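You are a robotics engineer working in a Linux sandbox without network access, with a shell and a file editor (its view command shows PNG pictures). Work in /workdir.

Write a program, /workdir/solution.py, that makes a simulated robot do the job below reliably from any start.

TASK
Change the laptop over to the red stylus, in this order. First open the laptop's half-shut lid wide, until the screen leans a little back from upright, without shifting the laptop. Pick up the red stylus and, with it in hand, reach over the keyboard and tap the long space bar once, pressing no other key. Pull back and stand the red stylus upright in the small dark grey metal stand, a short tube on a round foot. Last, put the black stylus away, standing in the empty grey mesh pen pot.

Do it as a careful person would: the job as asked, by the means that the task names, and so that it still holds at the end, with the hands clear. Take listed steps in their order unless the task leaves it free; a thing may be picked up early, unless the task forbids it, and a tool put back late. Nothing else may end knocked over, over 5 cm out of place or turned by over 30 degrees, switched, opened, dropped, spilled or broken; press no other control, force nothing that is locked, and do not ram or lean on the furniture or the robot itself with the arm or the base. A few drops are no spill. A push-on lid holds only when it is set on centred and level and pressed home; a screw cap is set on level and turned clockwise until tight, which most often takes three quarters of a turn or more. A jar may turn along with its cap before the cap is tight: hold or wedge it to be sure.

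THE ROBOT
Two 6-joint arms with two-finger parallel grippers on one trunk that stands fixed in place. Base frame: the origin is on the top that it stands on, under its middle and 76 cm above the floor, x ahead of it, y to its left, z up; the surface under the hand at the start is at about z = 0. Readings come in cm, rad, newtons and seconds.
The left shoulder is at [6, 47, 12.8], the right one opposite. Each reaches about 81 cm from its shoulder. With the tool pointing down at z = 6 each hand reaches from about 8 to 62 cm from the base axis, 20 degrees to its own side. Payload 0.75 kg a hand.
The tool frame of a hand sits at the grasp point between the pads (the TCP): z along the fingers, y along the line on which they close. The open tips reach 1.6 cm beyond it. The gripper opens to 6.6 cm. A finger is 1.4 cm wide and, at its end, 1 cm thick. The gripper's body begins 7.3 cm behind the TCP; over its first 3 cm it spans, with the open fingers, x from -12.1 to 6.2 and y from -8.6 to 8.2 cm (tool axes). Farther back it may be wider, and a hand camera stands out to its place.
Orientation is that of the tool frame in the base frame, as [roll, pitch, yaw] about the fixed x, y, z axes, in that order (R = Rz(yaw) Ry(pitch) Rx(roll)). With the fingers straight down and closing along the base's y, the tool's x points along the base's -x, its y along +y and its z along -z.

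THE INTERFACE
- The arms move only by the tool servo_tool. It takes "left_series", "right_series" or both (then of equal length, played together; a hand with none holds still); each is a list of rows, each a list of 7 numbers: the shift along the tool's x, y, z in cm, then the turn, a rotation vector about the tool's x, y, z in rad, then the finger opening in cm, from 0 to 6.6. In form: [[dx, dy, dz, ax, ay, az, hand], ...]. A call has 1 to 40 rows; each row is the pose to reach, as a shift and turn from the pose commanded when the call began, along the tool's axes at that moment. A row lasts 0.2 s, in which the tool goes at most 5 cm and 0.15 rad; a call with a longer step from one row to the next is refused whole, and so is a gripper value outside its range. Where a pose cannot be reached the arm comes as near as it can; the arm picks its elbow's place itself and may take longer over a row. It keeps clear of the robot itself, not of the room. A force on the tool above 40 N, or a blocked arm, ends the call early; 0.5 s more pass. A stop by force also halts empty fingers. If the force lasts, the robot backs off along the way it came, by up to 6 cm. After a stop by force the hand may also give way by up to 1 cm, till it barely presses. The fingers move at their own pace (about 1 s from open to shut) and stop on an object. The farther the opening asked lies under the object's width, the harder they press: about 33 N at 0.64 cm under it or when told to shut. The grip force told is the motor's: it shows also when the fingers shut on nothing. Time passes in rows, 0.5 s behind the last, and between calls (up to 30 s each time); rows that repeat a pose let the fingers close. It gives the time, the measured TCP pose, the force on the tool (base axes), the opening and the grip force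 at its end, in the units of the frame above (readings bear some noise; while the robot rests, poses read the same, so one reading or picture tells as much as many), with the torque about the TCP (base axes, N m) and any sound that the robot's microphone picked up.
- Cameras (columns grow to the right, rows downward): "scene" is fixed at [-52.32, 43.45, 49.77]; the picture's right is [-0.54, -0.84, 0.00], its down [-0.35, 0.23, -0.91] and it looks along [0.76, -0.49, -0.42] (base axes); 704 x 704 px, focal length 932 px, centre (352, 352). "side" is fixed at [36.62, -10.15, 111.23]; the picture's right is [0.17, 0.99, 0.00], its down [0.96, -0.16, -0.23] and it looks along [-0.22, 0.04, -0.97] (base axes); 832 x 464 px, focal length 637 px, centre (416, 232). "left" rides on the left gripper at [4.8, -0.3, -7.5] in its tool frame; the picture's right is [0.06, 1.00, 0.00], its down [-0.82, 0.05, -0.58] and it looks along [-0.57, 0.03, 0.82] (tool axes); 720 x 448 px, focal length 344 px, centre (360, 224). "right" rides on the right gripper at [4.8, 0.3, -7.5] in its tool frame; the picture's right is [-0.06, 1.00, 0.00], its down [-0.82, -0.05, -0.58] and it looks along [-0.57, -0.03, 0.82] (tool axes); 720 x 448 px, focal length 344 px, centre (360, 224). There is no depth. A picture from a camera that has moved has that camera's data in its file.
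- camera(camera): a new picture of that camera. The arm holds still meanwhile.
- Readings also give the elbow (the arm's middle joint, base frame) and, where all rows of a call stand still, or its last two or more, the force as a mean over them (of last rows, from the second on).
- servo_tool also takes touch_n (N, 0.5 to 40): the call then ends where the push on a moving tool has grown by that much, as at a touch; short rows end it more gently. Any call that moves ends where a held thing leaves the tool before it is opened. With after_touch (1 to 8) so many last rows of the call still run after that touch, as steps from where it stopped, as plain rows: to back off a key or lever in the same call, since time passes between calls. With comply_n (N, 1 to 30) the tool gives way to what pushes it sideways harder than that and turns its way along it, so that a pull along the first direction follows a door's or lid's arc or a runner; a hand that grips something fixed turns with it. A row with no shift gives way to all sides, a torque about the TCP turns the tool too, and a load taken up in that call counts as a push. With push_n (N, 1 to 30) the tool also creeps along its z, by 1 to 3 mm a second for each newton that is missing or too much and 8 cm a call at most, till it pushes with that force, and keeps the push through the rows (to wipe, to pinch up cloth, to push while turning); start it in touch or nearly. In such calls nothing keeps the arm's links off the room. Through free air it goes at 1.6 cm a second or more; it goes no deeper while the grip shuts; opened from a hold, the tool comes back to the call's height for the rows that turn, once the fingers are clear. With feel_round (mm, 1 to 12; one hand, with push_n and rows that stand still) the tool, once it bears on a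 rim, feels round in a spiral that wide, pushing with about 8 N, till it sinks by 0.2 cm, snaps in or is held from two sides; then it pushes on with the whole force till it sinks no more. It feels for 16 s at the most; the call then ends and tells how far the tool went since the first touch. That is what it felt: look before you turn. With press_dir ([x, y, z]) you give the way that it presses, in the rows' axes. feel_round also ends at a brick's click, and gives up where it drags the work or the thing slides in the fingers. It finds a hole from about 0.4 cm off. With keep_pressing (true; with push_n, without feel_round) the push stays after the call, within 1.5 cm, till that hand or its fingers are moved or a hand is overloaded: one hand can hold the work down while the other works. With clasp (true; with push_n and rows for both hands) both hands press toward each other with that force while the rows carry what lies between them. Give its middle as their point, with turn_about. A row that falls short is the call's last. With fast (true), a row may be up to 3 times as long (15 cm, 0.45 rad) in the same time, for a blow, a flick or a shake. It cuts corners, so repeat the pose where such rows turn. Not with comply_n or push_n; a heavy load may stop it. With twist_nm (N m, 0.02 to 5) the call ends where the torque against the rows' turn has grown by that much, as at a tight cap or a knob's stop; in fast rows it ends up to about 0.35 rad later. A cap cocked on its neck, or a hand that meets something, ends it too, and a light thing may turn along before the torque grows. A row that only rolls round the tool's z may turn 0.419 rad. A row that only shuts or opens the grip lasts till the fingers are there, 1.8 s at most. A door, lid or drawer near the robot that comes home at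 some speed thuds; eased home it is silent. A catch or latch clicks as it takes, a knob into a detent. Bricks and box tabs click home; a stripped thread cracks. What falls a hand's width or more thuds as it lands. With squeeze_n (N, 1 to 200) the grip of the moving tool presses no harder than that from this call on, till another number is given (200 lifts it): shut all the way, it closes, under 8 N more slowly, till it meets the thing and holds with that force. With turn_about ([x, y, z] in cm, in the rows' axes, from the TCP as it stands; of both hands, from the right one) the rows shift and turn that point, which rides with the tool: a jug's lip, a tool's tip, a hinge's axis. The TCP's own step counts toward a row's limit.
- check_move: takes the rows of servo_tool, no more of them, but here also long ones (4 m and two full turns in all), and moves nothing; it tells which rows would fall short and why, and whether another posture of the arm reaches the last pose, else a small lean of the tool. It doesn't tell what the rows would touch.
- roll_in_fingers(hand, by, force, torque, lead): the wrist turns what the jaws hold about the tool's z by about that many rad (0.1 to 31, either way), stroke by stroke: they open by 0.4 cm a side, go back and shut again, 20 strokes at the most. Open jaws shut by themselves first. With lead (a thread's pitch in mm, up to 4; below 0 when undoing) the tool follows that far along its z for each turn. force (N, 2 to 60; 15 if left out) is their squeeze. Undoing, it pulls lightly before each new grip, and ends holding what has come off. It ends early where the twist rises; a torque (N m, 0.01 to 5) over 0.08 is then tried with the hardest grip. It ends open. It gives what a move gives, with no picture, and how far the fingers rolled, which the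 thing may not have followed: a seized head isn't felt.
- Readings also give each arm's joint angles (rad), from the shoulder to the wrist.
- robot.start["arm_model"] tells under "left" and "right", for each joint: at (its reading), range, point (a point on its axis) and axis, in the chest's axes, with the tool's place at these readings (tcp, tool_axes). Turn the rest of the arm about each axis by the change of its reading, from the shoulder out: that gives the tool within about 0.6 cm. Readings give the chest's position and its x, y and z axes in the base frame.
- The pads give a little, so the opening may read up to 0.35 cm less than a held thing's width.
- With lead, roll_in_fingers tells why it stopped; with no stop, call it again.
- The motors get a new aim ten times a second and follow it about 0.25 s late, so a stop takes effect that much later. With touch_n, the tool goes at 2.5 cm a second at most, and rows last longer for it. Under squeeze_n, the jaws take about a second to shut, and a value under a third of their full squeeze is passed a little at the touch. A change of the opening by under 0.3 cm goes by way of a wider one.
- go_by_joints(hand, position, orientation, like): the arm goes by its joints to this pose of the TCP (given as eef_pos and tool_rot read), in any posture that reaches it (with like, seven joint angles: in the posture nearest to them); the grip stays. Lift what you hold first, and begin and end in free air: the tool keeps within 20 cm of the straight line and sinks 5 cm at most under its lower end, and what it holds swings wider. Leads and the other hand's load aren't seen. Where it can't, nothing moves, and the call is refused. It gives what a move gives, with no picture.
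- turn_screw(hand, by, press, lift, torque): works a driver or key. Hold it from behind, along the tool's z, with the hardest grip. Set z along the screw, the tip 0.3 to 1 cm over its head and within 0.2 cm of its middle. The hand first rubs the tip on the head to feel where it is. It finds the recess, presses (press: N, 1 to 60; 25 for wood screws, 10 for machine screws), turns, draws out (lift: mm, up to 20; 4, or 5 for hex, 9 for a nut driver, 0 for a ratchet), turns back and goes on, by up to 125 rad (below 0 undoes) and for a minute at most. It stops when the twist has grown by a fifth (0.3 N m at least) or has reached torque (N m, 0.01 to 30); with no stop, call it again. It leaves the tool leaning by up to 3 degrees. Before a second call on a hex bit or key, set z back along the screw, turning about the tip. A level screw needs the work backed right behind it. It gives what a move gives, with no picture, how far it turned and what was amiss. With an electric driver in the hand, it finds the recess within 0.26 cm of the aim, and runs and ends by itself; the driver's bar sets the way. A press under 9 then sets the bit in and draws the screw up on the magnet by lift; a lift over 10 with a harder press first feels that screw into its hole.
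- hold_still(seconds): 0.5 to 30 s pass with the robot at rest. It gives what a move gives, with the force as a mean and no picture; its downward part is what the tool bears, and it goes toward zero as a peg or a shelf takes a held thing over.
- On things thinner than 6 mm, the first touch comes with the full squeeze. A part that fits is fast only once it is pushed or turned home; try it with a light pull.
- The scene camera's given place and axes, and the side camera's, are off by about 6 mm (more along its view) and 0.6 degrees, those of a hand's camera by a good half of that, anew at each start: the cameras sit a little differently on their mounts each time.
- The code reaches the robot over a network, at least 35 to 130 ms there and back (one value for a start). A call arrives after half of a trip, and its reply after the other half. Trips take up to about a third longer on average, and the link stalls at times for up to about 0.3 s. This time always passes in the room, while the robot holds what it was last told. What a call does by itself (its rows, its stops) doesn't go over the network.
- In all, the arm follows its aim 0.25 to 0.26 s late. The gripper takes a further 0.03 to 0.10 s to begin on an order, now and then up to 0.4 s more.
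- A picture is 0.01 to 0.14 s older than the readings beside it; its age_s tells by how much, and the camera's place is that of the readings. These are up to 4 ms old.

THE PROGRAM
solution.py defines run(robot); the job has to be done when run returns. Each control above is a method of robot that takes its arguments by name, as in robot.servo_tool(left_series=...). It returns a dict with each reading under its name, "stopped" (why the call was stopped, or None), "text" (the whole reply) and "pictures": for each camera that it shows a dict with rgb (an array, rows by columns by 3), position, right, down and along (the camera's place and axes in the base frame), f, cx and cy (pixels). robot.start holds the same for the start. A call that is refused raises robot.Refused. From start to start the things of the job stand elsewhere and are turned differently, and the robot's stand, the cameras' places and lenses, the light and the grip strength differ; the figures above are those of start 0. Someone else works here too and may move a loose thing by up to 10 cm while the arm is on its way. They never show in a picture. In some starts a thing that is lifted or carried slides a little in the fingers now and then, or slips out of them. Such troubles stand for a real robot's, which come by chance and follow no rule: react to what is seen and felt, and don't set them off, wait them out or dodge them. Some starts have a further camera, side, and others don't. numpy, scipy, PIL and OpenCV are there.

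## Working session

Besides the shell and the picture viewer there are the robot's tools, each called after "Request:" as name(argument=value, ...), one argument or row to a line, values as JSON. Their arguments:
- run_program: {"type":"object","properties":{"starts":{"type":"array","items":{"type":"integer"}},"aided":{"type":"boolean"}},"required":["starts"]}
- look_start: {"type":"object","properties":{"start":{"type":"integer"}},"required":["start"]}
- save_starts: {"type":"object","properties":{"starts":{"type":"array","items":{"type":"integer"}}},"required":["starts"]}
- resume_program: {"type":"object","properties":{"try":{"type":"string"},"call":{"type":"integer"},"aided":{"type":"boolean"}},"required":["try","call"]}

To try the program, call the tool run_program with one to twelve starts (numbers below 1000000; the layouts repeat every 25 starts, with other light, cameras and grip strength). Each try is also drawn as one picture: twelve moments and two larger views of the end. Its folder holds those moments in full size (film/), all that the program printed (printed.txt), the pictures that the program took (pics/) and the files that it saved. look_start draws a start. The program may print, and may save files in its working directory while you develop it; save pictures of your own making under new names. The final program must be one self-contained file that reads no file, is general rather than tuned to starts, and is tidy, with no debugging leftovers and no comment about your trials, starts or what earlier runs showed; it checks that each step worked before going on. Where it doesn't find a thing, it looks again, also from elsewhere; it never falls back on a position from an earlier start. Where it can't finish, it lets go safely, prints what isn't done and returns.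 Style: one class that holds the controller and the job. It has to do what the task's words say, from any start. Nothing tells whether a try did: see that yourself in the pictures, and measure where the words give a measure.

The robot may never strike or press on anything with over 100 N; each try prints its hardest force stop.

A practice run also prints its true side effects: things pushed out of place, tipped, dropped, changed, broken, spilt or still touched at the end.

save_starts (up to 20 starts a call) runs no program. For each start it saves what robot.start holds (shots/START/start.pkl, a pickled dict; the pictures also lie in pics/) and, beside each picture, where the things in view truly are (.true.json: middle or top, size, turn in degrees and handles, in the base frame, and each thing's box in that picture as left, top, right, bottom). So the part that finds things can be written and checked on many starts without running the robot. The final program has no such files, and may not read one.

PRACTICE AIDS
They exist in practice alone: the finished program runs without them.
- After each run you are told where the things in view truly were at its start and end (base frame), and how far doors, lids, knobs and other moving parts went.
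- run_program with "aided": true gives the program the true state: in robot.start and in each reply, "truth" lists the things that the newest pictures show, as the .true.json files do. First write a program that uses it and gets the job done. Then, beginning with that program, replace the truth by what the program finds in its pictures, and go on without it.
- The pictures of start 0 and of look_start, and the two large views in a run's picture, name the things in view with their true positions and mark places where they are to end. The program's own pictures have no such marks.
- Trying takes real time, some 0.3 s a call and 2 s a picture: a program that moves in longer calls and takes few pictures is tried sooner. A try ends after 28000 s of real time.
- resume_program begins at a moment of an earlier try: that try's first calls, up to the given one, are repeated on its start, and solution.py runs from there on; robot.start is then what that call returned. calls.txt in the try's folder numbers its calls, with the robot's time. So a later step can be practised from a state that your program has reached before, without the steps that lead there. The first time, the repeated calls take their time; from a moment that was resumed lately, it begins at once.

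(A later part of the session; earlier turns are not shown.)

Request:
run_program(
  starts=[209,212,213,220,222,224,225,226,217,203,208,211],
)

```text
start 209: the program ran to its end; ended at 301 s after 265 calls; force stops 0; side effects: none; picture: runs/027_start209/film.png
truly, at the start (base frame, cm): laptop lid middle [42.2, 15.2, 7.8], turned to 35.0 degrees (shut 0.0, open 105.0); stylus middle [12.0, 9.5, 0.5], turned 64.0 degrees; space bar middle [39.5, 17.3, 1.1], slid to -0.0 (shut 0.0, open 0.1); stylus stand top [9.4, -10.2, 0.8], turned -141.0 degrees; stylus middle [16.8, 38.5, 0.5], turned 21.0 degrees; pens top [34.6, -13.6, 0.4], turned -74.0 degrees; mug middle [33.0, -41.0, 5.3], turned 115.0 degrees; coaster middle [33.8, -42.6, 0.3], turned -90.0 degrees; left ctrl key middle [38.6, 27.3, 1.1], slid to -0.0 (shut 0.0, open 0.1); teaspoon middle [35.0, -50.5, 0.7], turned -6.0 degrees; left shift key middle [40.6, 26.8, 1.1], slid to -0.0 (shut 0.0, open 0.1); caps lock key middle [42.5, 27.4, 1.2], slid to -0.0 (shut 0.0, open 0.1); tab key middle [44.3, 27.8, 1.2], slid to -0.0 (shut 0.0, open 0.1); trackpad middle [33.5, 14.4, 0.8], slid to -0.0 (shut 0.0, open 0.1); kitchen timer dial middle [38.0, -68.0, 4.8], turned to 0.0 degrees (shut 0.0, open 355.0); sticky notes middle [46.0, -47.0, 0.5], turned -76.0 degrees
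truly, at the end (base frame, cm): laptop lid middle [54.3, 16.2, 11.6], turned to 104.3 degrees (shut 0.0, open 105.0); stylus middle [9.2, -10.5, 6.9], turned -172.0 degrees; space bar middle [39.5, 17.3, 1.1], slid to -0.0 (shut 0.0, open 0.1); stylus stand top [9.4, -10.3, 0.8], turned -141.0 degrees; stylus middle [34.3, -15.9, 6.4], turned -124.0 degrees; pens top [34.6, -13.6, 0.4], turned -74.0 degrees; mug middle [33.0, -41.0, 5.3], turned 115.0 degrees; coaster middle [33.8, -42.6, 0.3], turned -90.0 degrees; teaspoon middle [35.0, -50.5, 0.7], turned -6.0 degrees; kitchen timer dial middle [38.0, -68.0, 4.8], turned to 0.0 degrees (shut 0.0, open 355.0); sticky notes middle [46.0, -47.0, 0.5], turned -76.0 degrees; charging cord middle [22.3, 63.4, 0.2]; memory card middle [19.2, -31.5, 0.1], turned -20.0 degrees; left ctrl key middle [38.6, 27.3, 1.1], slid to -0.0 (shut 0.0, open 0.1); kitchen timer middle [38.0, -68.0, 1.7], turned -100.0 degrees; left shift key middle [40.6, 26.8, 1.1], slid to -0.0 (shut 0.0, open 0.1)
truly, parts that move: laptop lid turns from 0 (shut) to 105 (open) degrees: 35 at the start, 35 to 104.3 on the way, 104.3 at the end; space bar slides from 0 (shut) to 1 (open) mm: -0 at the start, -0 to -0 on the way, -0 at the end; left ctrl key slides from 0 (shut) to 1 (open) mm: -0 at the start, -0 to -0 on the way, -0 at the end; left shift key slides from 0 (shut) to 1 (open) mm: -0 at the start, -0 to -0 on the way, -0 at the end; caps lock key slides from 0 (shut) to 1 (open) mm: -0 at the start, -0 to -0 on the way, -0 at the end; tab key slides from 0 (shut) to 1 (open) mm: -0 at the start, -0 to -0 on the way, -0 at the end; trackpad slides from 0 (shut) to 1 (open) mm: -0 at the start, -0 to -0 on the way, -0 at the end; kitchen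 timer dial turns from 0 (shut) to 355 (open) degrees: 0 at the start, 0 to 0 on the way, 0 at the end
All steps are done.

start 212: the program ran to its end; ended at 292 s after 239 calls; force stops 0; side effects: none; picture: runs/027_start212/film.png
truly, at the start (base frame, cm): laptop lid middle [37.2, 10.2, 7.8], turned to 35.0 degrees (shut 0.0, open 105.0); stylus middle [14.4, -3.4, 0.5], turned 30.0 degrees; space bar middle [34.5, 12.3, 1.1], slid to -0.0 (shut 0.0, open 0.1); stylus stand top [21.7, -11.5, 0.8], turned -16.0 degrees; stylus middle [4.3, 27.6, 0.5], turned 94.0 degrees; pens top [21.2, -29.0, 0.4], turned 122.0 degrees; stylus stand middle [21.7, -11.5, 2.5], turned -16.0 degrees; fn key middle [33.8, 19.9, 1.1], slid to -0.0 (shut 0.0, open 0.1); left ctrl key middle [33.6, 22.3, 1.1], slid to -0.0 (shut 0.0, open 0.1); left alt key middle [34.0, 18.0, 1.1], slid to -0.0 (shut 0.0, open 0.1); left shift key middle [35.6, 21.8, 1.1], slid to -0.0 (shut 0.0, open 0.1); letter z key middle [35.9, 18.7, 1.1], slid to -0.0 (shut 0.0, open 0.1); letter x key middle [36.0, 16.8, 1.1], slid to -0.0 (shut 0.0, open 0.1); caps lock key middle [37.5, 22.4, 1.2], slid to -0.0 (shut 0.0, open 0.1); letter a key middle [37.7, 19.8, 1.2], slid to -0.0 (shut 0.0, open 0.1); letter s key middle [37.9, 17.9, 1.2], slid to -0.0 (shut 0.0, open 0.1)
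truly, at the end (base frame, cm): laptop lid middle [49.1, 11.2, 11.7], turned to 103.2 degrees (shut 0.0, open 105.0); stylus middle [22.0, -11.7, 6.9], turned -65.0 degrees; space bar middle [34.5, 12.3, 1.1], slid to -0.0 (shut 0.0, open 0.1); stylus stand top [21.7, -11.3, 0.8], turned -15.0 degrees; stylus middle [22.2, -27.4, 6.3], turned 69.0 degrees; pens top [21.2, -29.0, 0.4], turned 122.0 degrees; mug middle [28.0, -46.0, 5.3], turned 115.0 degrees; coaster middle [28.8, -47.6, 0.3], turned -90.0 degrees; teaspoon middle [30.0, -55.5, 0.7], turned -6.0 degrees; charging plug middle [25.0, 52.6, 0.4], turned -180.0 degrees; sticky notes middle [41.0, -52.0, 0.5], turned -76.0 degrees; pen pot middle [21.2, -29.0, 4.9], turned 122.0 degrees; lid middle [48.0, -76.0, 21.0], turned -90.0 degrees; charging cord middle [17.3, 58.4, 0.2]; memory card middle [14.2, -36.5, 0.1], turned -20.0 degrees; tumbler middle [47.0, -64.0, 4.6], turned -90.0 degrees
truly, parts that move: laptop lid turns from 0 (shut) to 105 (open) degrees: 35 at the start, 35 to 103.2 on the way, 103.2 at the end; space bar slides from 0 (shut) to 1 (open) mm: -0 at the start, -0 to -0 on the way, -0 at the end; fn key slides from 0 (shut) to 1 (open) mm: -0 at the start, -0 to -0 on the way, -0 at the end; left ctrl key slides from 0 (shut) to 1 (open) mm: -0 at the start, -0 to -0 on the way, -0 at the end; left alt key slides from 0 (shut) to 1 (open) mm: -0 at the start, -0 to -0 on the way, -0 at the end; left shift key slides from 0 (shut) to 1 (open) mm: -0 at the start, -0 to -0 on the way, -0 at the end; letter z key slides from 0 (shut) to 1 (open) mm: -0 at the start, -0 to -0 on the way, -0 at the end; letter x key slides from 0 (shut) to 1 (open) mm: -0 at the start, -0 to -0 on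 the way, -0 at the end
All steps are done.

start 213: the program ran to its end; ended at 254 s after 207 calls; force stops 0; side effects: none; picture: runs/027_start213/film.png
truly, at the start (base frame, cm): laptop lid middle [47.2, 10.2, 7.8], turned to 35.0 degrees (shut 0.0, open 105.0); stylus middle [13.2, 11.5, 0.5], turned -158.0 degrees; space bar middle [44.5, 12.3, 1.1], slid to -0.0 (shut 0.0, open 0.1); stylus stand top [9.8, -12.0, 0.8], turned 100.0 degrees; stylus middle [13.1, 29.2, 0.5], turned 28.0 degrees; pens top [34.0, -16.8, 0.4], turned 82.0 degrees; mug middle [38.0, -46.0, 5.3], turned 115.0 degrees; coaster middle [38.8, -47.6, 0.3], turned -90.0 degrees; memory card middle [24.2, -36.5, 0.1], turned -20.0 degrees; teaspoon middle [40.0, -55.5, 0.7], turned -6.0 degrees; left ctrl key middle [43.6, 22.3, 1.1], slid to -0.0 (shut 0.0, open 0.1); fn key middle [43.8, 19.9, 1.1], slid to -0.0 (shut 0.0, open 0.1); left alt key middle [44.0, 18.0, 1.1], slid to -0.0 (shut 0.0, open 0.1); trackpad middle [38.5, 9.4, 0.8], slid to -0.0 (shut 0.0, open 0.1); left shift key middle [45.6, 21.8, 1.1], slid to -0.0 (shut 0.0, open 0.1); letter z key middle [45.9, 18.7, 1.1], slid to -0.0 (shut 0.0, open 0.1)
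truly, at the end (base frame, cm): laptop lid middle [59.3, 11.2, 11.6], turned to 104.3 degrees (shut 0.0, open 105.0); stylus middle [10.1, -12.4, 6.9], turned -72.0 degrees; space bar middle [44.5, 12.3, 1.1], slid to -0.0 (shut 0.0, open 0.1); stylus stand top [9.8, -12.0, 0.8], turned 100.0 degrees; stylus middle [32.0, -17.0, 6.1], turned 165.0 degrees; pens top [34.0, -16.8, 0.4], turned 82.0 degrees; mug middle [38.0, -46.0, 5.3], turned 115.0 degrees; charging plug middle [35.0, 52.6, 0.4], turned -180.0 degrees; coaster middle [38.8, -47.6, 0.3], turned -90.0 degrees; charging cord middle [27.3, 58.4, 0.2]; memory card middle [24.2, -36.5, 0.1], turned -20.0 degrees; teaspoon middle [40.0, -55.5, 0.7], turned -6.0 degrees; sticky notes middle [51.0, -52.0, 0.5], turned -76.0 degrees; computer mouse middle [17.5, -26.0, 1.9], turned 6.0 degrees; notebook middle [23.0, -70.0, 0.7], turned -98.0 degrees; kitchen timer dial middle [43.0, -73.0, 4.8], turned to 0.0 degrees (shut 0.0, open 355.0)
truly, parts that move: laptop lid turns from 0 (shut) to 105 (open) degrees: 35 at the start, 35 to 104.3 on the way, 104.3 at the end; space bar slides from 0 (shut) to 1 (open) mm: -0 at the start, -0 to -0 on the way, -0 at the end; left ctrl key slides from 0 (shut) to 1 (open) mm: -0 at the start, -0 to -0 on the way, -0 at the end; fn key slides from 0 (shut) to 1 (open) mm: -0 at the start, -0 to -0 on the way, -0 at the end; left alt key slides from 0 (shut) to 1 (open) mm: -0 at the start, -0 to -0 on the way, -0 at the end; trackpad slides from 0 (shut) to 1 (open) mm: -0 at the start, -0 to -0 on the way, -0 at the end; left shift key slides from 0 (shut) to 1 (open) mm: -0 at the start, -0 to -0 on the way, -0 at the end; letter z key slides from 0 (shut) to 1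 (open) mm: -0 at the start, -0 to -0 on the way, -0 at the end
All steps are done.

start 220: the program ran to its end; ended at 284 s after 238 calls; force stops 0; side effects: none; picture: runs/027_start220/film.png
truly, at the start (base frame, cm): laptop lid middle [52.2, 10.2, 7.8], turned to 35.0 degrees (shut 0.0, open 105.0); stylus middle [13.8, 2.7, 0.5], turned -107.0 degrees; space bar middle [49.5, 12.3, 1.1], slid to -0.0 (shut 0.0, open 0.1); stylus stand top [31.0, -11.2, 0.8], turned -68.0 degrees; stylus middle [18.7, 18.1, 0.5], turned -78.0 degrees; pens top [54.2, -25.7, 0.4], turned -56.0 degrees; stylus stand middle [31.0, -11.2, 2.5], turned -68.0 degrees; computer mouse middle [22.5, -26.0, 1.9], turned 6.0 degrees; trackpad middle [43.5, 9.4, 0.8], slid to -0.0 (shut 0.0, open 0.1); right arrow key middle [50.3, -2.9, 1.1], slid to -0.0 (shut 0.0, open 0.1); down arrow key middle [50.2, -1.0, 1.1], slid to -0.0 (shut 0.0, open 0.1); left arrow key middle [50.0, 0.9, 1.1], slid to -0.0 (shut 0.0, open 0.1); up arrow key middle [51.1, -0.9, 1.1], slid to -0.0 (shut 0.0, open 0.1); memory card middle [29.2, -36.5, 0.1], turned -20.0 degrees; left alt key middle [49.0, 18.0, 1.1], slid to -0.0 (shut 0.0, open 0.1); fn key middle [48.8, 19.9, 1.1], slid to -0.0 (shut 0.0, open 0.1)
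truly, at the end (base frame, cm): laptop lid middle [64.3, 11.2, 11.6], turned to 104.3 degrees (shut 0.0, open 105.0); stylus middle [31.0, -11.0, 6.9], turned -178.0 degrees; space bar middle [49.5, 12.3, 1.1], slid to -0.0 (shut 0.0, open 0.1); stylus stand top [31.1, -11.0, 0.8], turned -69.0 degrees; stylus middle [56.1, -26.4, 6.2], turned -23.0 degrees; pens top [54.2, -25.7, 0.4], turned -56.0 degrees; mug middle [43.0, -46.0, 5.3], turned 115.0 degrees; memory card middle [29.2, -36.5, 0.1], turned -20.0 degrees; charging plug middle [40.0, 52.6, 0.4], turned -180.0 degrees; charging cord middle [32.3, 58.4, 0.2]; coaster middle [43.8, -47.6, 0.3], turned -90.0 degrees; teaspoon middle [45.0, -55.5, 0.7], turned -6.0 degrees; computer mouse middle [22.5, -26.0, 1.9], turned 6.0 degrees; notebook middle [28.0, -70.0, 0.7], turned -98.0 degrees; sticky notes middle [56.0, -52.0, 0.5], turned -76.0 degrees; kitchen timer dial middle [48.0, -73.0, 4.8], turned to 0.0 degrees (shut 0.0, open 355.0)
truly, parts that move: laptop lid turns from 0 (shut) to 105 (open) degrees: 35 at the start, 35 to 104.3 on the way, 104.3 at the end; space bar slides from 0 (shut) to 1 (open) mm: -0 at the start, -0 to -0 on the way, -0 at the end; trackpad slides from 0 (shut) to 1 (open) mm: -0 at the start, -0 to -0 on the way, -0 at the end; right arrow key slides from 0 (shut) to 1 (open) mm: -0 at the start, -0 to -0 on the way, -0 at the end; down arrow key slides from 0 (shut) to 1 (open) mm: -0 at the start, -0 to -0 on the way, -0 at the end; left arrow key slides from 0 (shut) to 1 (open) mm: -0 at the start, -0 to -0 on the way, -0 at the end; up arrow key slides from 0 (shut) to 1 (open) mm: -0 at the start, -0 to -0 on the way, -0 at the end; left alt key slides from 0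 (shut) to 1 (open) mm: -0 at the start, -0 to -0 on the way, -0 at the end
All steps are done.

start 222: the program ran to its end; ended at 304 s after 235 calls; force stops 0; side effects: none; picture: runs/027_start222/film.png
truly, at the start (base frame, cm): laptop lid middle [42.2, 10.2, 7.8], turned to 35.0 degrees (shut 0.0, open 105.0); stylus middle [13.4, 7.8, 0.5], turned 65.0 degrees; space bar middle [39.5, 12.3, 1.1], slid to -0.0 (shut 0.0, open 0.1); stylus stand top [14.7, -8.0, 0.8], turned 119.0 degrees; stylus middle [12.8, 32.8, 0.5], turned 146.0 degrees; pens top [28.2, -28.7, 0.4], turned 88.0 degrees; mug middle [33.0, -46.0, 5.3], turned 115.0 degrees; coaster middle [33.8, -47.6, 0.3], turned -90.0 degrees; left ctrl key middle [38.6, 22.3, 1.1], slid to -0.0 (shut 0.0, open 0.1); fn key middle [38.8, 19.9, 1.1], slid to -0.0 (shut 0.0, open 0.1); left alt key middle [39.0, 18.0, 1.1], slid to -0.0 (shut 0.0, open 0.1); pen pot middle [28.2, -28.7, 4.9], turned 88.0 degrees; teaspoon middle [35.0, -55.5, 0.7], turned -6.0 degrees; left shift key middle [40.6, 21.8, 1.1], slid to -0.0 (shut 0.0, open 0.1); letter z key middle [40.9, 18.7, 1.1], slid to -0.0 (shut 0.0, open 0.1); trackpad middle [33.5, 9.4, 0.8], slid to -0.0 (shut 0.0, open 0.1)
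truly, at the end (base frame, cm): laptop lid middle [54.2, 11.2, 11.6], turned to 104.2 degrees (shut 0.0, open 105.0); stylus middle [14.8, -8.4, 6.9], turned -114.0 degrees; space bar middle [39.5, 12.3, 1.1], slid to -0.0 (shut 0.0, open 0.1); stylus stand top [14.7, -8.0, 0.8], turned 119.0 degrees; stylus middle [29.9, -29.8, 6.2], turned -29.0 degrees; pens top [28.2, -28.7, 0.4], turned 88.0 degrees; mug middle [33.0, -46.0, 5.3], turned 115.0 degrees; coaster middle [33.8, -47.6, 0.3], turned -90.0 degrees; charging plug middle [30.0, 52.6, 0.4], turned -180.0 degrees; pen pot middle [28.2, -28.7, 4.9], turned 88.0 degrees; teaspoon middle [35.0, -55.5, 0.7], turned -6.0 degrees; charging cord middle [22.3, 58.4, 0.2]; memory card middle [19.2, -36.5, 0.1], turned -20.0 degrees; sticky notes middle [46.0, -52.0, 0.5], turned -76.0 degrees; lid middle [53.0, -76.0, 21.0], turned -90.0 degrees; kitchen timer dial middle [38.0, -73.0, 4.8], turned to 0.0 degrees (shut 0.0, open 355.0)
truly, parts that move: laptop lid turns from 0 (shut) to 105 (open) degrees: 35 at the start, 35 to 104.2 on the way, 104.2 at the end; space bar slides from 0 (shut) to 1 (open) mm: -0 at the start, -0 to -0 on the way, -0 at the end; left ctrl key slides from 0 (shut) to 1 (open) mm: -0 at the start, -0 to -0 on the way, -0 at the end; fn key slides from 0 (shut) to 1 (open) mm: -0 at the start, -0 to -0 on the way, -0 at the end; left alt key slides from 0 (shut) to 1 (open) mm: -0 at the start, -0 to -0 on the way, -0 at the end; left shift key slides from 0 (shut) to 1 (open) mm: -0 at the start, -0 to -0 on the way, -0 at the end; letter z key slides from 0 (shut) to 1 (open) mm: -0 at the start, -0 to -0 on the way, -0 at the end; trackpad slides from 0 (shut) to 1 (open) mm: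 -0 at the start, -0 to -0 on the way, -0 at the end
All steps are done.

start 224: the program ran to its end; ended at 285 s after 233 calls; force stops 0; side effects: none; picture: runs/027_start224/film.png
truly, at the start (base frame, cm): laptop lid middle [52.2, 10.2, 7.8], turned to 35.0 degrees (shut 0.0, open 105.0); stylus middle [22.2, 6.5, 0.5], turned 180.0 degrees; space bar middle [49.5, 12.3, 1.1], slid to -0.0 (shut 0.0, open 0.1); stylus stand top [18.1, -4.2, 0.8], turned 50.0 degrees; stylus middle [24.7, 26.6, 0.5], turned -42.0 degrees; pens top [48.4, -31.5, 0.4], turned -106.0 degrees; stylus stand middle [18.1, -4.2, 2.5], turned 50.0 degrees; computer mouse middle [22.5, -26.0, 1.9], turned 6.0 degrees; trackpad middle [43.5, 9.4, 0.8], slid to -0.0 (shut 0.0, open 0.1); right arrow key middle [50.3, -2.9, 1.1], slid to -0.0 (shut 0.0, open 0.1); down arrow key middle [50.2, -1.0, 1.1], slid to -0.0 (shut 0.0, open 0.1); left alt key middle [49.0, 18.0, 1.1], slid to -0.0 (shut 0.0, open 0.1); left arrow key middle [50.0, 0.9, 1.1], slid to -0.0 (shut 0.0, open 0.1); fn key middle [48.8, 19.9, 1.1], slid to -0.0 (shut 0.0, open 0.1); up arrow key middle [51.1, -0.9, 1.1], slid to -0.0 (shut 0.0, open 0.1); left ctrl key middle [48.6, 22.3, 1.1], slid to -0.0 (shut 0.0, open 0.1)
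truly, at the end (base frame, cm): laptop lid middle [64.1, 11.2, 11.7], turned to 103.3 degrees (shut 0.0, open 105.0); stylus middle [18.5, -4.2, 6.9], turned 25.0 degrees; space bar middle [49.5, 12.3, 1.1], slid to -0.0 (shut 0.0, open 0.1); stylus stand top [18.1, -4.2, 0.8], turned 50.0 degrees; stylus middle [48.6, -29.7, 6.2], turned 83.0 degrees; pens top [48.4, -31.5, 0.4], turned -106.0 degrees; mug middle [43.0, -46.0, 5.3], turned 115.0 degrees; memory card middle [29.2, -36.5, 0.1], turned -20.0 degrees; charging plug middle [40.0, 52.6, 0.4], turned -180.0 degrees; charging cord middle [32.3, 58.4, 0.2]; coaster middle [43.8, -47.6, 0.3], turned -90.0 degrees; teaspoon middle [45.0, -55.5, 0.7], turned -6.0 degrees; pen pot middle [48.4, -31.5, 4.9], turned -106.0 degrees; computer mouse middle [22.5, -26.0, 1.9], turned 6.0 degrees; notebook middle [28.0, -70.0, 0.7], turned -98.0 degrees; power bank middle [26.5, 72.0, 1.2], turned -90.0 degrees
truly, parts that move: laptop lid turns from 0 (shut) to 105 (open) degrees: 35 at the start, 35 to 103.3 on the way, 103.3 at the end; space bar slides from 0 (shut) to 1 (open) mm: -0 at the start, -0 to -0 on the way, -0 at the end; trackpad slides from 0 (shut) to 1 (open) mm: -0 at the start, -0 to -0 on the way, -0 at the end; right arrow key slides from 0 (shut) to 1 (open) mm: -0 at the start, -0 to -0 on the way, -0 at the end; down arrow key slides from 0 (shut) to 1 (open) mm: -0 at the start, -0 to -0 on the way, -0 at the end; left alt key slides from 0 (shut) to 1 (open) mm: -0 at the start, -0 to -0 on the way, -0 at the end; left arrow key slides from 0 (shut) to 1 (open) mm: -0 at the start, -0 to -0 on the way, -0 at the end; fn key slides from 0 (shut) to 1 (open) mm: -0 at the start, -0 to -0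 on the way, -0 at the end
All steps are done.

start 225: the program ran to its end; ended at 336 s after 296 calls; force stops 0; side effects: none; picture: runs/027_start225/film.png
truly, at the start (base frame, cm): laptop lid middle [42.2, 10.2, 7.8], turned to 35.0 degrees (shut 0.0, open 105.0); stylus middle [15.1, 8.8, 0.5], turned -160.0 degrees; space bar middle [39.5, 12.3, 1.1], slid to -0.0 (shut 0.0, open 0.1); stylus stand top [21.6, -3.0, 0.8], turned 25.0 degrees; stylus middle [9.6, 26.5, 0.5], turned -135.0 degrees; pens top [38.0, -28.2, 0.4], turned 24.0 degrees; stylus stand middle [21.6, -3.0, 2.5], turned 25.0 degrees; left alt key middle [39.0, 18.0, 1.1], slid to -0.0 (shut 0.0, open 0.1); fn key middle [38.8, 19.9, 1.1], slid to -0.0 (shut 0.0, open 0.1); left ctrl key middle [38.6, 22.3, 1.1], slid to -0.0 (shut 0.0, open 0.1); trackpad middle [33.5, 9.4, 0.8], slid to -0.0 (shut 0.0, open 0.1); letter z key middle [40.9, 18.7, 1.1], slid to -0.0 (shut 0.0, open 0.1); letter x key middle [41.0, 16.8, 1.1], slid to -0.0 (shut 0.0, open 0.1); left shift key middle [40.6, 21.8, 1.1], slid to -0.0 (shut 0.0, open 0.1); letter c key middle [41.2, 14.9, 1.1], slid to -0.0 (shut 0.0, open 0.1); letter v key middle [41.4, 13.0, 1.1], slid to -0.0 (shut 0.0, open 0.1)
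truly, at the end (base frame, cm): laptop lid middle [54.3, 11.2, 11.6], turned to 104.2 degrees (shut 0.0, open 105.0); stylus middle [21.2, -2.5, 6.9], turned 127.0 degrees; space bar middle [39.5, 12.3, 1.1], slid to -0.0 (shut 0.0, open 0.1); stylus stand top [21.5, -3.0, 0.8], turned 25.0 degrees; stylus middle [39.0, -26.5, 6.2], turned 59.0 degrees; pens top [38.0, -28.2, 0.4], turned 24.0 degrees; mug middle [33.0, -46.0, 5.3], turned 115.0 degrees; coaster middle [33.7, -47.6, 0.3], turned -90.0 degrees; teaspoon middle [35.0, -55.5, 0.7], turned -6.0 degrees; charging cord middle [22.3, 58.4, 0.2]; pen pot middle [38.0, -28.2, 4.9], turned 24.0 degrees; memory card middle [19.2, -36.5, 0.1], turned -20.0 degrees; sticky notes middle [46.0, -52.0, 0.5], turned -76.0 degrees; lid middle [53.0, -76.0, 21.0], turned -90.0 degrees; kitchen timer dial middle [38.0, -73.0, 4.8], turned to 0.0 degrees (shut 0.0, open 355.0); tumbler middle [52.0, -64.0, 4.6], turned -90.0 degrees
truly, parts that move: laptop lid turns from 0 (shut) to 105 (open) degrees: 35 at the start, 35 to 104.2 on the way, 104.2 at the end; space bar slides from 0 (shut) to 1 (open) mm: -0 at the start, -0 to -0 on the way, -0 at the end; left alt key slides from 0 (shut) to 1 (open) mm: -0 at the start, -0 to -0 on the way, -0 at the end; fn key slides from 0 (shut) to 1 (open) mm: -0 at the start, -0 to -0 on the way, -0 at the end; left ctrl key slides from 0 (shut) to 1 (open) mm: -0 at the start, -0 to -0 on the way, -0 at the end; trackpad slides from 0 (shut) to 1 (open) mm: -0 at the start, -0 to -0 on the way, -0 at the end; letter z key slides from 0 (shut) to 1 (open) mm: -0 at the start, -0 to -0 on the way, -0 at the end; letter x key slides from 0 (shut) to 1 (open) mm: -0 at the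 start, -0 to -0 on the way, -0 at the end
All steps are done.

start 226: the program ran to its end; ended at 345 s after 298 calls; force stops 0; side effects: none; picture: runs/027_start226/film.png
truly, at the start (base frame, cm): laptop lid middle [47.2, 10.2, 7.8], turned to 35.0 degrees (shut 0.0, open 105.0); stylus middle [15.9, 0.5, 0.5], turned -138.0 degrees; space bar middle [44.5, 12.3, 1.1], slid to -0.0 (shut 0.0, open 0.1); stylus stand top [16.7, -14.6, 0.8], turned -138.0 degrees; stylus middle [15.8, 16.8, 0.5], turned -135.0 degrees; pens top [46.1, -13.1, 0.4], turned -97.0 degrees; mug middle [38.0, -46.0, 5.3], turned 115.0 degrees; coaster middle [38.8, -47.6, 0.3], turned -90.0 degrees; memory card middle [24.2, -36.5, 0.1], turned -20.0 degrees; trackpad middle [38.5, 9.4, 0.8], slid to -0.0 (shut 0.0, open 0.1); teaspoon middle [40.0, -55.5, 0.7], turned -6.0 degrees; left alt key middle [44.0, 18.0, 1.1], slid to -0.0 (shut 0.0, open 0.1); fn key middle [43.8, 19.9, 1.1], slid to -0.0 (shut 0.0, open 0.1); left ctrl key middle [43.6, 22.3, 1.1], slid to -0.0 (shut 0.0, open 0.1); letter c key middle [46.2, 14.9, 1.1], slid to -0.0 (shut 0.0, open 0.1); letter x key middle [46.0, 16.8, 1.1], slid to -0.0 (shut 0.0, open 0.1)
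truly, at the end (base frame, cm): laptop lid middle [59.2, 11.2, 11.6], turned to 104.2 degrees (shut 0.0, open 105.0); stylus middle [16.8, -14.4, 6.9], turned -105.0 degrees; space bar middle [44.5, 12.3, 1.1], slid to -0.0 (shut 0.0, open 0.1); stylus stand top [16.8, -14.3, 0.8], turned -138.0 degrees; stylus middle [45.5, -11.0, 6.3], turned 110.0 degrees; pens top [46.1, -13.1, 0.4], turned -97.0 degrees; mug middle [38.0, -46.0, 5.3], turned 115.0 degrees; coaster middle [38.8, -47.6, 0.3], turned -90.0 degrees; charging plug middle [35.0, 52.6, 0.4], turned -180.0 degrees; memory card middle [24.2, -36.5, 0.1], turned -20.0 degrees; charging cord middle [27.3, 58.4, 0.2]; teaspoon middle [40.0, -55.5, 0.7], turned -6.0 degrees; sticky notes middle [51.0, -52.0, 0.5], turned -76.0 degrees; computer mouse middle [17.5, -26.0, 1.9], turned 6.0 degrees; notebook middle [23.0, -70.0, 0.7], turned -98.0 degrees; kitchen timer dial middle [43.0, -73.0, 4.8], turned to 0.0 degrees (shut 0.0, open 355.0)
truly, parts that move: laptop lid turns from 0 (shut) to 105 (open) degrees: 35 at the start, 35 to 104.2 on the way, 104.2 at the end; space bar slides from 0 (shut) to 1 (open) mm: -0 at the start, -0 to -0 on the way, -0 at the end; trackpad slides from 0 (shut) to 1 (open) mm: -0 at the start, -0 to -0 on the way, -0 at the end; left alt key slides from 0 (shut) to 1 (open) mm: -0 at the start, -0 to -0 on the way, -0 at the end; fn key slides from 0 (shut) to 1 (open) mm: -0 at the start, -0 to -0 on the way, -0 at the end; left ctrl key slides from 0 (shut) to 1 (open) mm: -0 at the start, -0 to -0 on the way, -0 at the end; letter c key slides from 0 (shut) to 1 (open) mm: -0 at the start, -0 to -0 on the way, -0 at the end; letter x key slides from 0 (shut) to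 1 (open) mm: -0 at the start, -0 to -0 on the way, -0 at the end
Trying to stand the red stylus in the stand: the red stylus didn't go into the stand.
Trying to stand the red stylus in the stand: the red stylus didn't go into the stand.
All steps are done.

start 217: the program ran to its end; ended at 292 s after 239 calls; force stops 0; side effects: none; picture: runs/027_start217/film.png
truly, at the start (base frame, cm): laptop lid middle [52.2, 10.2, 7.8], turned to 35.0 degrees (shut 0.0, open 105.0); stylus middle [18.4, 1.1, 0.5], turned 33.0 degrees; space bar middle [49.5, 12.3, 1.1], slid to -0.0 (shut 0.0, open 0.1); stylus stand top [29.1, -8.0, 0.8], turned -51.0 degrees; stylus middle [20.0, 20.6, 0.5], turned 72.0 degrees; pens top [49.3, -25.2, 0.4], turned -34.0 degrees; stylus stand middle [29.1, -8.0, 2.5], turned -51.0 degrees; computer mouse middle [22.5, -26.0, 1.9], turned 6.0 degrees; trackpad middle [43.5, 9.4, 0.8], slid to -0.0 (shut 0.0, open 0.1); fn key middle [48.8, 19.9, 1.1], slid to -0.0 (shut 0.0, open 0.1); left alt key middle [49.0, 18.0, 1.1], slid to -0.0 (shut 0.0, open 0.1); left ctrl key middle [48.6, 22.3, 1.1], slid to -0.0 (shut 0.0, open 0.1); left shift key middle [50.6, 21.8, 1.1], slid to -0.0 (shut 0.0, open 0.1); letter z key middle [50.9, 18.7, 1.1], slid to -0.0 (shut 0.0, open 0.1); letter x key middle [51.0, 16.8, 1.1], slid to -0.0 (shut 0.0, open 0.1); letter c key middle [51.2, 14.9, 1.1], slid to -0.0 (shut 0.0, open 0.1)
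truly, at the end (base frame, cm): laptop lid middle [64.2, 11.2, 11.7], turned to 103.9 degrees (shut 0.0, open 105.0); stylus middle [29.5, -7.9, 6.9], turned 14.0 degrees; space bar middle [49.5, 12.3, 1.1], slid to -0.0 (shut 0.0, open 0.1); stylus stand top [29.1, -8.0, 0.8], turned -51.0 degrees; stylus middle [51.0, -26.4, 6.4], turned -27.0 degrees; pens top [49.3, -25.2, 0.4], turned -34.0 degrees; mug middle [43.0, -46.0, 5.3], turned 115.0 degrees; memory card middle [29.2, -36.5, 0.1], turned -20.0 degrees; charging plug middle [40.0, 52.6, 0.4], turned 180.0 degrees; charging cord middle [32.3, 58.4, 0.2]; coaster middle [43.7, -47.6, 0.3], turned -90.0 degrees; teaspoon middle [45.0, -55.5, 0.7], turned -6.0 degrees; computer mouse middle [22.5, -26.0, 1.9], turned 6.0 degrees; notebook middle [28.0, -70.0, 0.7], turned -98.0 degrees; power bank middle [26.5, 72.0, 1.2], turned -90.0 degrees; pen pot middle [49.3, -25.2, 4.9], turned -34.0 degrees
truly, parts that move: laptop lid turns from 0 (shut) to 105 (open) degrees: 35 at the start, 35 to 103.9 on the way, 103.9 at the end; space bar slides from 0 (shut) to 1 (open) mm: -0 at the start, -0 to -0 on the way, -0 at the end; trackpad slides from 0 (shut) to 1 (open) mm: -0 at the start, -0 to -0 on the way, -0 at the end; fn key slides from 0 (shut) to 1 (open) mm: -0 at the start, -0 to -0 on the way, -0 at the end; left alt key slides from 0 (shut) to 1 (open) mm: -0 at the start, -0 to -0 on the way, -0 at the end; left ctrl key slides from 0 (shut) to 1 (open) mm: -0 at the start, -0 to -0 on the way, -0 at the end; left shift key slides from 0 (shut) to 1 (open) mm: -0 at the start, -0 to -0 on the way, -0 at the end; letter z key slides from 0 (shut) to 1 (open) mm: -0 at the start, -0 to -0 on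 the way, -0 at the end
All steps are done.

start 203: the program ran to its end; ended at 313 s after 244 calls; force stops 0; side effects: none; picture: runs/027_start203/film.png
truly, at the start (base frame, cm): laptop lid middle [42.2, 5.2, 7.8], turned to 35.0 degrees (shut 0.0, open 105.0); stylus middle [18.9, -1.0, 0.5], turned -179.0 degrees; space bar middle [39.5, 7.3, 1.1], slid to -0.0 (shut 0.0, open 0.1); stylus stand top [5.9, -19.4, 0.8], turned -46.0 degrees; stylus middle [11.1, 16.4, 0.5], turned -168.0 degrees; pens top [42.7, -28.7, 0.4], turned 177.0 degrees; charging plug middle [30.0, 47.6, 0.4], turned 180.0 degrees; charging cord middle [22.3, 53.4, 0.2]; right arrow key middle [40.3, -7.9, 1.1], slid to -0.0 (shut 0.0, open 0.1); down arrow key middle [40.2, -6.0, 1.1], slid to -0.0 (shut 0.0, open 0.1); up arrow key middle [41.1, -5.9, 1.1], slid to -0.0 (shut 0.0, open 0.1); left arrow key middle [40.0, -4.1, 1.1], slid to -0.0 (shut 0.0, open 0.1); pen pot middle [42.7, -28.7, 4.9], turned 177.0 degrees; right shift key middle [42.6, -6.5, 1.1], slid to -0.0 (shut 0.0, open 0.1); right ctrl key middle [40.3, -2.2, 1.1], slid to -0.0 (shut 0.0, open 0.1); stylus stand middle [5.9, -19.4, 2.5], turned -46.0 degrees
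truly, at the end (base frame, cm): laptop lid middle [54.1, 6.2, 11.7], turned to 103.7 degrees (shut 0.0, open 105.0); stylus middle [6.3, -19.4, 6.8], turned 4.0 degrees; space bar middle [39.5, 7.3, 1.1], slid to -0.0 (shut 0.0, open 0.1); stylus stand top [5.7, -19.4, 0.8], turned -46.0 degrees; stylus middle [44.2, -27.4, 6.3], turned 41.0 degrees; pens top [42.7, -28.7, 0.4], turned 177.0 degrees; mug middle [33.0, -51.0, 5.3], turned 115.0 degrees; charging plug middle [30.0, 47.6, 0.4], turned 180.0 degrees; coaster middle [33.7, -52.6, 0.3], turned -90.0 degrees; charging cord middle [22.3, 53.4, 0.2]; memory card middle [19.2, -41.5, 0.1], turned -20.0 degrees; teaspoon middle [35.0, -60.5, 0.7], turned -6.0 degrees; pen pot middle [42.7, -28.7, 4.9], turned 177.0 degrees; sticky notes middle [46.0, -57.0, 0.5], turned -76.0 degrees; computer mouse middle [12.5, -31.0, 1.9], turned 6.0 degrees; power bank middle [16.5, 67.0, 1.2], turned -90.0 degrees
truly, parts that move: laptop lid turns from 0 (shut) to 105 (open) degrees: 35 at the start, 35 to 103.7 on the way, 103.7 at the end; space bar slides from 0 (shut) to 1 (open) mm: -0 at the start, -0 to -0 on the way, -0 at the end; right arrow key slides from 0 (shut) to 1 (open) mm: -0 at the start, -0 to -0 on the way, -0 at the end; down arrow key slides from 0 (shut) to 1 (open) mm: -0 at the start, -0 to -0 on the way, -0 at the end; up arrow key slides from 0 (shut) to 1 (open) mm: -0 at the start, -0 to -0 on the way, -0 at the end; left arrow key slides from 0 (shut) to 1 (open) mm: -0 at the start, -0 to -0 on the way, -0 at the end; right shift key slides from 0 (shut) to 1 (open) mm: -0 at the start, -0 to -0 on the way, -0 at the end; right ctrl key slides from 0 (shut) to 1 (open) mm: -0 at the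 start, -0 to -0 on the way, -0 at the end
All steps are done.

start 208: the program ran to its end; ended at 331 s after 280 calls; force stops 0; side effects: none; picture: runs/027_start208/film.png
truly, at the start (base frame, cm): laptop lid middle [42.2, 10.2, 7.8], turned to 35.0 degrees (shut 0.0, open 105.0); stylus middle [11.8, -0.8, 0.5], turned 140.0 degrees; space bar middle [39.5, 12.3, 1.1], slid to -0.0 (shut 0.0, open 0.1); stylus stand top [2.7, -11.7, 0.8], turned 113.0 degrees; stylus middle [19.2, 26.4, 0.5], turned 22.0 degrees; pens top [28.9, -14.2, 0.4], turned -81.0 degrees; mug middle [33.0, -46.0, 5.3], turned 115.0 degrees; coaster middle [33.8, -47.6, 0.3], turned -90.0 degrees; trackpad middle [33.5, 9.4, 0.8], slid to -0.0 (shut 0.0, open 0.1); teaspoon middle [35.0, -55.5, 0.7], turned -6.0 degrees; left ctrl key middle [38.6, 22.3, 1.1], slid to -0.0 (shut 0.0, open 0.1); letter b key middle [41.5, 11.1, 1.1], slid to -0.0 (shut 0.0, open 0.1); memory card middle [19.2, -36.5, 0.1], turned -20.0 degrees; right alt key middle [40.0, 6.6, 1.1], slid to -0.0 (shut 0.0, open 0.1); left shift key middle [40.6, 21.8, 1.1], slid to -0.0 (shut 0.0, open 0.1); letter n key middle [41.7, 9.2, 1.1], slid to -0.0 (shut 0.0, open 0.1)
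truly, at the end (base frame, cm): laptop lid middle [54.3, 11.3, 11.6], turned to 104.6 degrees (shut 0.0, open 105.0); stylus middle [3.0, -11.8, 6.9], turned 37.0 degrees; space bar middle [39.5, 12.3, 1.1], slid to -0.0 (shut 0.0, open 0.1); stylus stand top [2.8, -11.7, 0.8], turned 113.0 degrees; stylus middle [30.9, -14.0, 6.2], turned 4.0 degrees; pens top [28.9, -14.2, 0.4], turned -81.0 degrees; mug middle [33.0, -46.0, 5.3], turned 115.0 degrees; coaster middle [33.8, -47.6, 0.3], turned -90.0 degrees; charging plug middle [30.0, 52.6, 0.4], turned -180.0 degrees; teaspoon middle [35.0, -55.5, 0.7], turned -6.0 degrees; charging cord middle [22.3, 58.4, 0.2]; memory card middle [19.2, -36.5, 0.1], turned -20.0 degrees; sticky notes middle [46.0, -52.0, 0.5], turned -76.0 degrees; lid middle [53.0, -76.0, 21.0], turned -90.0 degrees; kitchen timer dial middle [38.0, -73.0, 4.8], turned to 0.0 degrees (shut 0.0, open 355.0); tumbler middle [52.0, -64.0, 4.6], turned -90.0 degrees
truly, parts that move: laptop lid turns from 0 (shut) to 105 (open) degrees: 35 at the start, 35 to 104.6 on the way, 104.6 at the end; space bar slides from 0 (shut) to 1 (open) mm: -0 at the start, -0 to -0 on the way, -0 at the end; trackpad slides from 0 (shut) to 1 (open) mm: -0 at the start, -0 to -0 on the way, -0 at the end; left ctrl key slides from 0 (shut) to 1 (open) mm: -0 at the start, -0 to -0 on the way, -0 at the end; letter b key slides from 0 (shut) to 1 (open) mm: -0 at the start, -0 to -0 on the way, -0 at the end; right alt key slides from 0 (shut) to 1 (open) mm: -0 at the start, -0 to -0 on the way, -0 at the end; left shift key slides from 0 (shut) to 1 (open) mm: -0 at the start, -0 to -0 on the way, -0 at the end; letter n key slides from 0 (shut) to 1 (open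) mm: -0 at the start, -0 to -0 on the way, -0 at the end
All steps are done.

start 211: the program ran to its end; ended at 367 s after 329 calls; force stops 0; side effects: none; picture: runs/027_start211/film.png
truly, at the start (base frame, cm): laptop lid middle [47.2, 10.2, 7.8], turned to 35.0 degrees (shut 0.0, open 105.0); stylus middle [12.8, -2.0, 0.5], turned -121.0 degrees; space bar middle [44.5, 12.3, 1.1], slid to -0.0 (shut 0.0, open 0.1); stylus stand top [28.9, -21.7, 0.8], turned -21.0 degrees; stylus middle [12.8, 14.6, 0.5], turned 142.0 degrees; pens top [46.8, -21.6, 0.4], turned -55.0 degrees; stylus stand middle [28.9, -21.7, 2.5], turned -21.0 degrees; trackpad middle [38.5, 9.4, 0.8], slid to -0.0 (shut 0.0, open 0.1); computer mouse middle [17.5, -26.0, 1.9], turned 6.0 degrees; left alt key middle [44.0, 18.0, 1.1], slid to -0.0 (shut 0.0, open 0.1); pen pot middle [46.8, -21.6, 4.9], turned -55.0 degrees; fn key middle [43.8, 19.9, 1.1], slid to -0.0 (shut 0.0, open 0.1); right alt key middle [45.0, 6.6, 1.1], slid to -0.0 (shut 0.0, open 0.1); left ctrl key middle [43.6, 22.3, 1.1], slid to -0.0 (shut 0.0, open 0.1); letter c key middle [46.2, 14.9, 1.1], slid to -0.0 (shut 0.0, open 0.1); letter v key middle [46.4, 13.0, 1.1], slid to -0.0 (shut 0.0, open 0.1)
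truly, at the end (base frame, cm): laptop lid middle [59.1, 11.2, 11.7], turned to 103.4 degrees (shut 0.0, open 105.0); stylus middle [13.8, 3.9, 0.5], turned -1.0 degrees; space bar middle [44.5, 12.3, 1.1], slid to -0.0 (shut 0.0, open 0.1); stylus stand top [28.5, -22.8, 0.8], turned -20.0 degrees; stylus middle [12.8, 14.6, 0.5], turned 142.0 degrees; pens top [46.8, -21.6, 0.4], turned -55.0 degrees; mug middle [38.0, -46.0, 5.3], turned 115.0 degrees; coaster middle [38.8, -47.6, 0.3], turned -90.0 degrees; memory card middle [24.2, -36.5, 0.1], turned -20.0 degrees; teaspoon middle [40.0, -55.5, 0.7], turned -6.0 degrees; sticky notes middle [51.0, -52.0, 0.5], turned -76.0 degrees; computer mouse middle [17.5, -26.0, 1.9], turned 6.0 degrees; stylus stand middle [28.5, -22.8, 2.5], turned -20.0 degrees; notebook middle [23.0, -70.0, 0.7], turned -98.0 degrees; kitchen timer dial middle [43.0, -73.0, 4.8], turned to 0.0 degrees (shut 0.0, open 355.0); pen pot middle [46.8, -21.6, 4.9], turned -55.0 degrees
truly, parts that move: laptop lid turns from 0 (shut) to 105 (open) degrees: 35 at the start, 35 to 103.4 on the way, 103.4 at the end; space bar slides from 0 (shut) to 1 (open) mm: -0 at the start, -0 to -0 on the way, -0 at the end; trackpad slides from 0 (shut) to 1 (open) mm: -0 at the start, -0 to -0 on the way, -0 at the end; left alt key slides from 0 (shut) to 1 (open) mm: -0 at the start, -0 to -0 on the way, -0 at the end; fn key slides from 0 (shut) to 1 (open) mm: -0 at the start, -0 to -0 on the way, -0 at the end; right alt key slides from 0 (shut) to 1 (open) mm: -0 at the start, -0 to -0 on the way, -0 at the end; left ctrl key slides from 0 (shut) to 1 (open) mm: -0 at the start, -0 to -0 on the way, -0 at the end; letter c key slides from 0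 (shut) to 1 (open) mm: -0 at the start, -0 to -0 on the way, -0 at the end
Trying to stand the red stylus in the stand: the red stylus didn't go into the stand.
Trying to stand the red stylus in the stand: the red stylus didn't go into the stand.
Trying to stand the red stylus in the stand: the red stylus didn't go into the stand.
Trying to stand the red stylus in the stand: the red stylus didn't go into the stand.
Trying to stand the red stylus in the stand: the red stylus didn't go into the stand.
Trying to stand the red stylus in the stand: the red stylus didn't go into the stand.
Trying to stand the red stylus in the stand: the red stylus didn't go into the stand.
Not done: stand the red stylus in the stand; put the black stylus in the pen pot.
```

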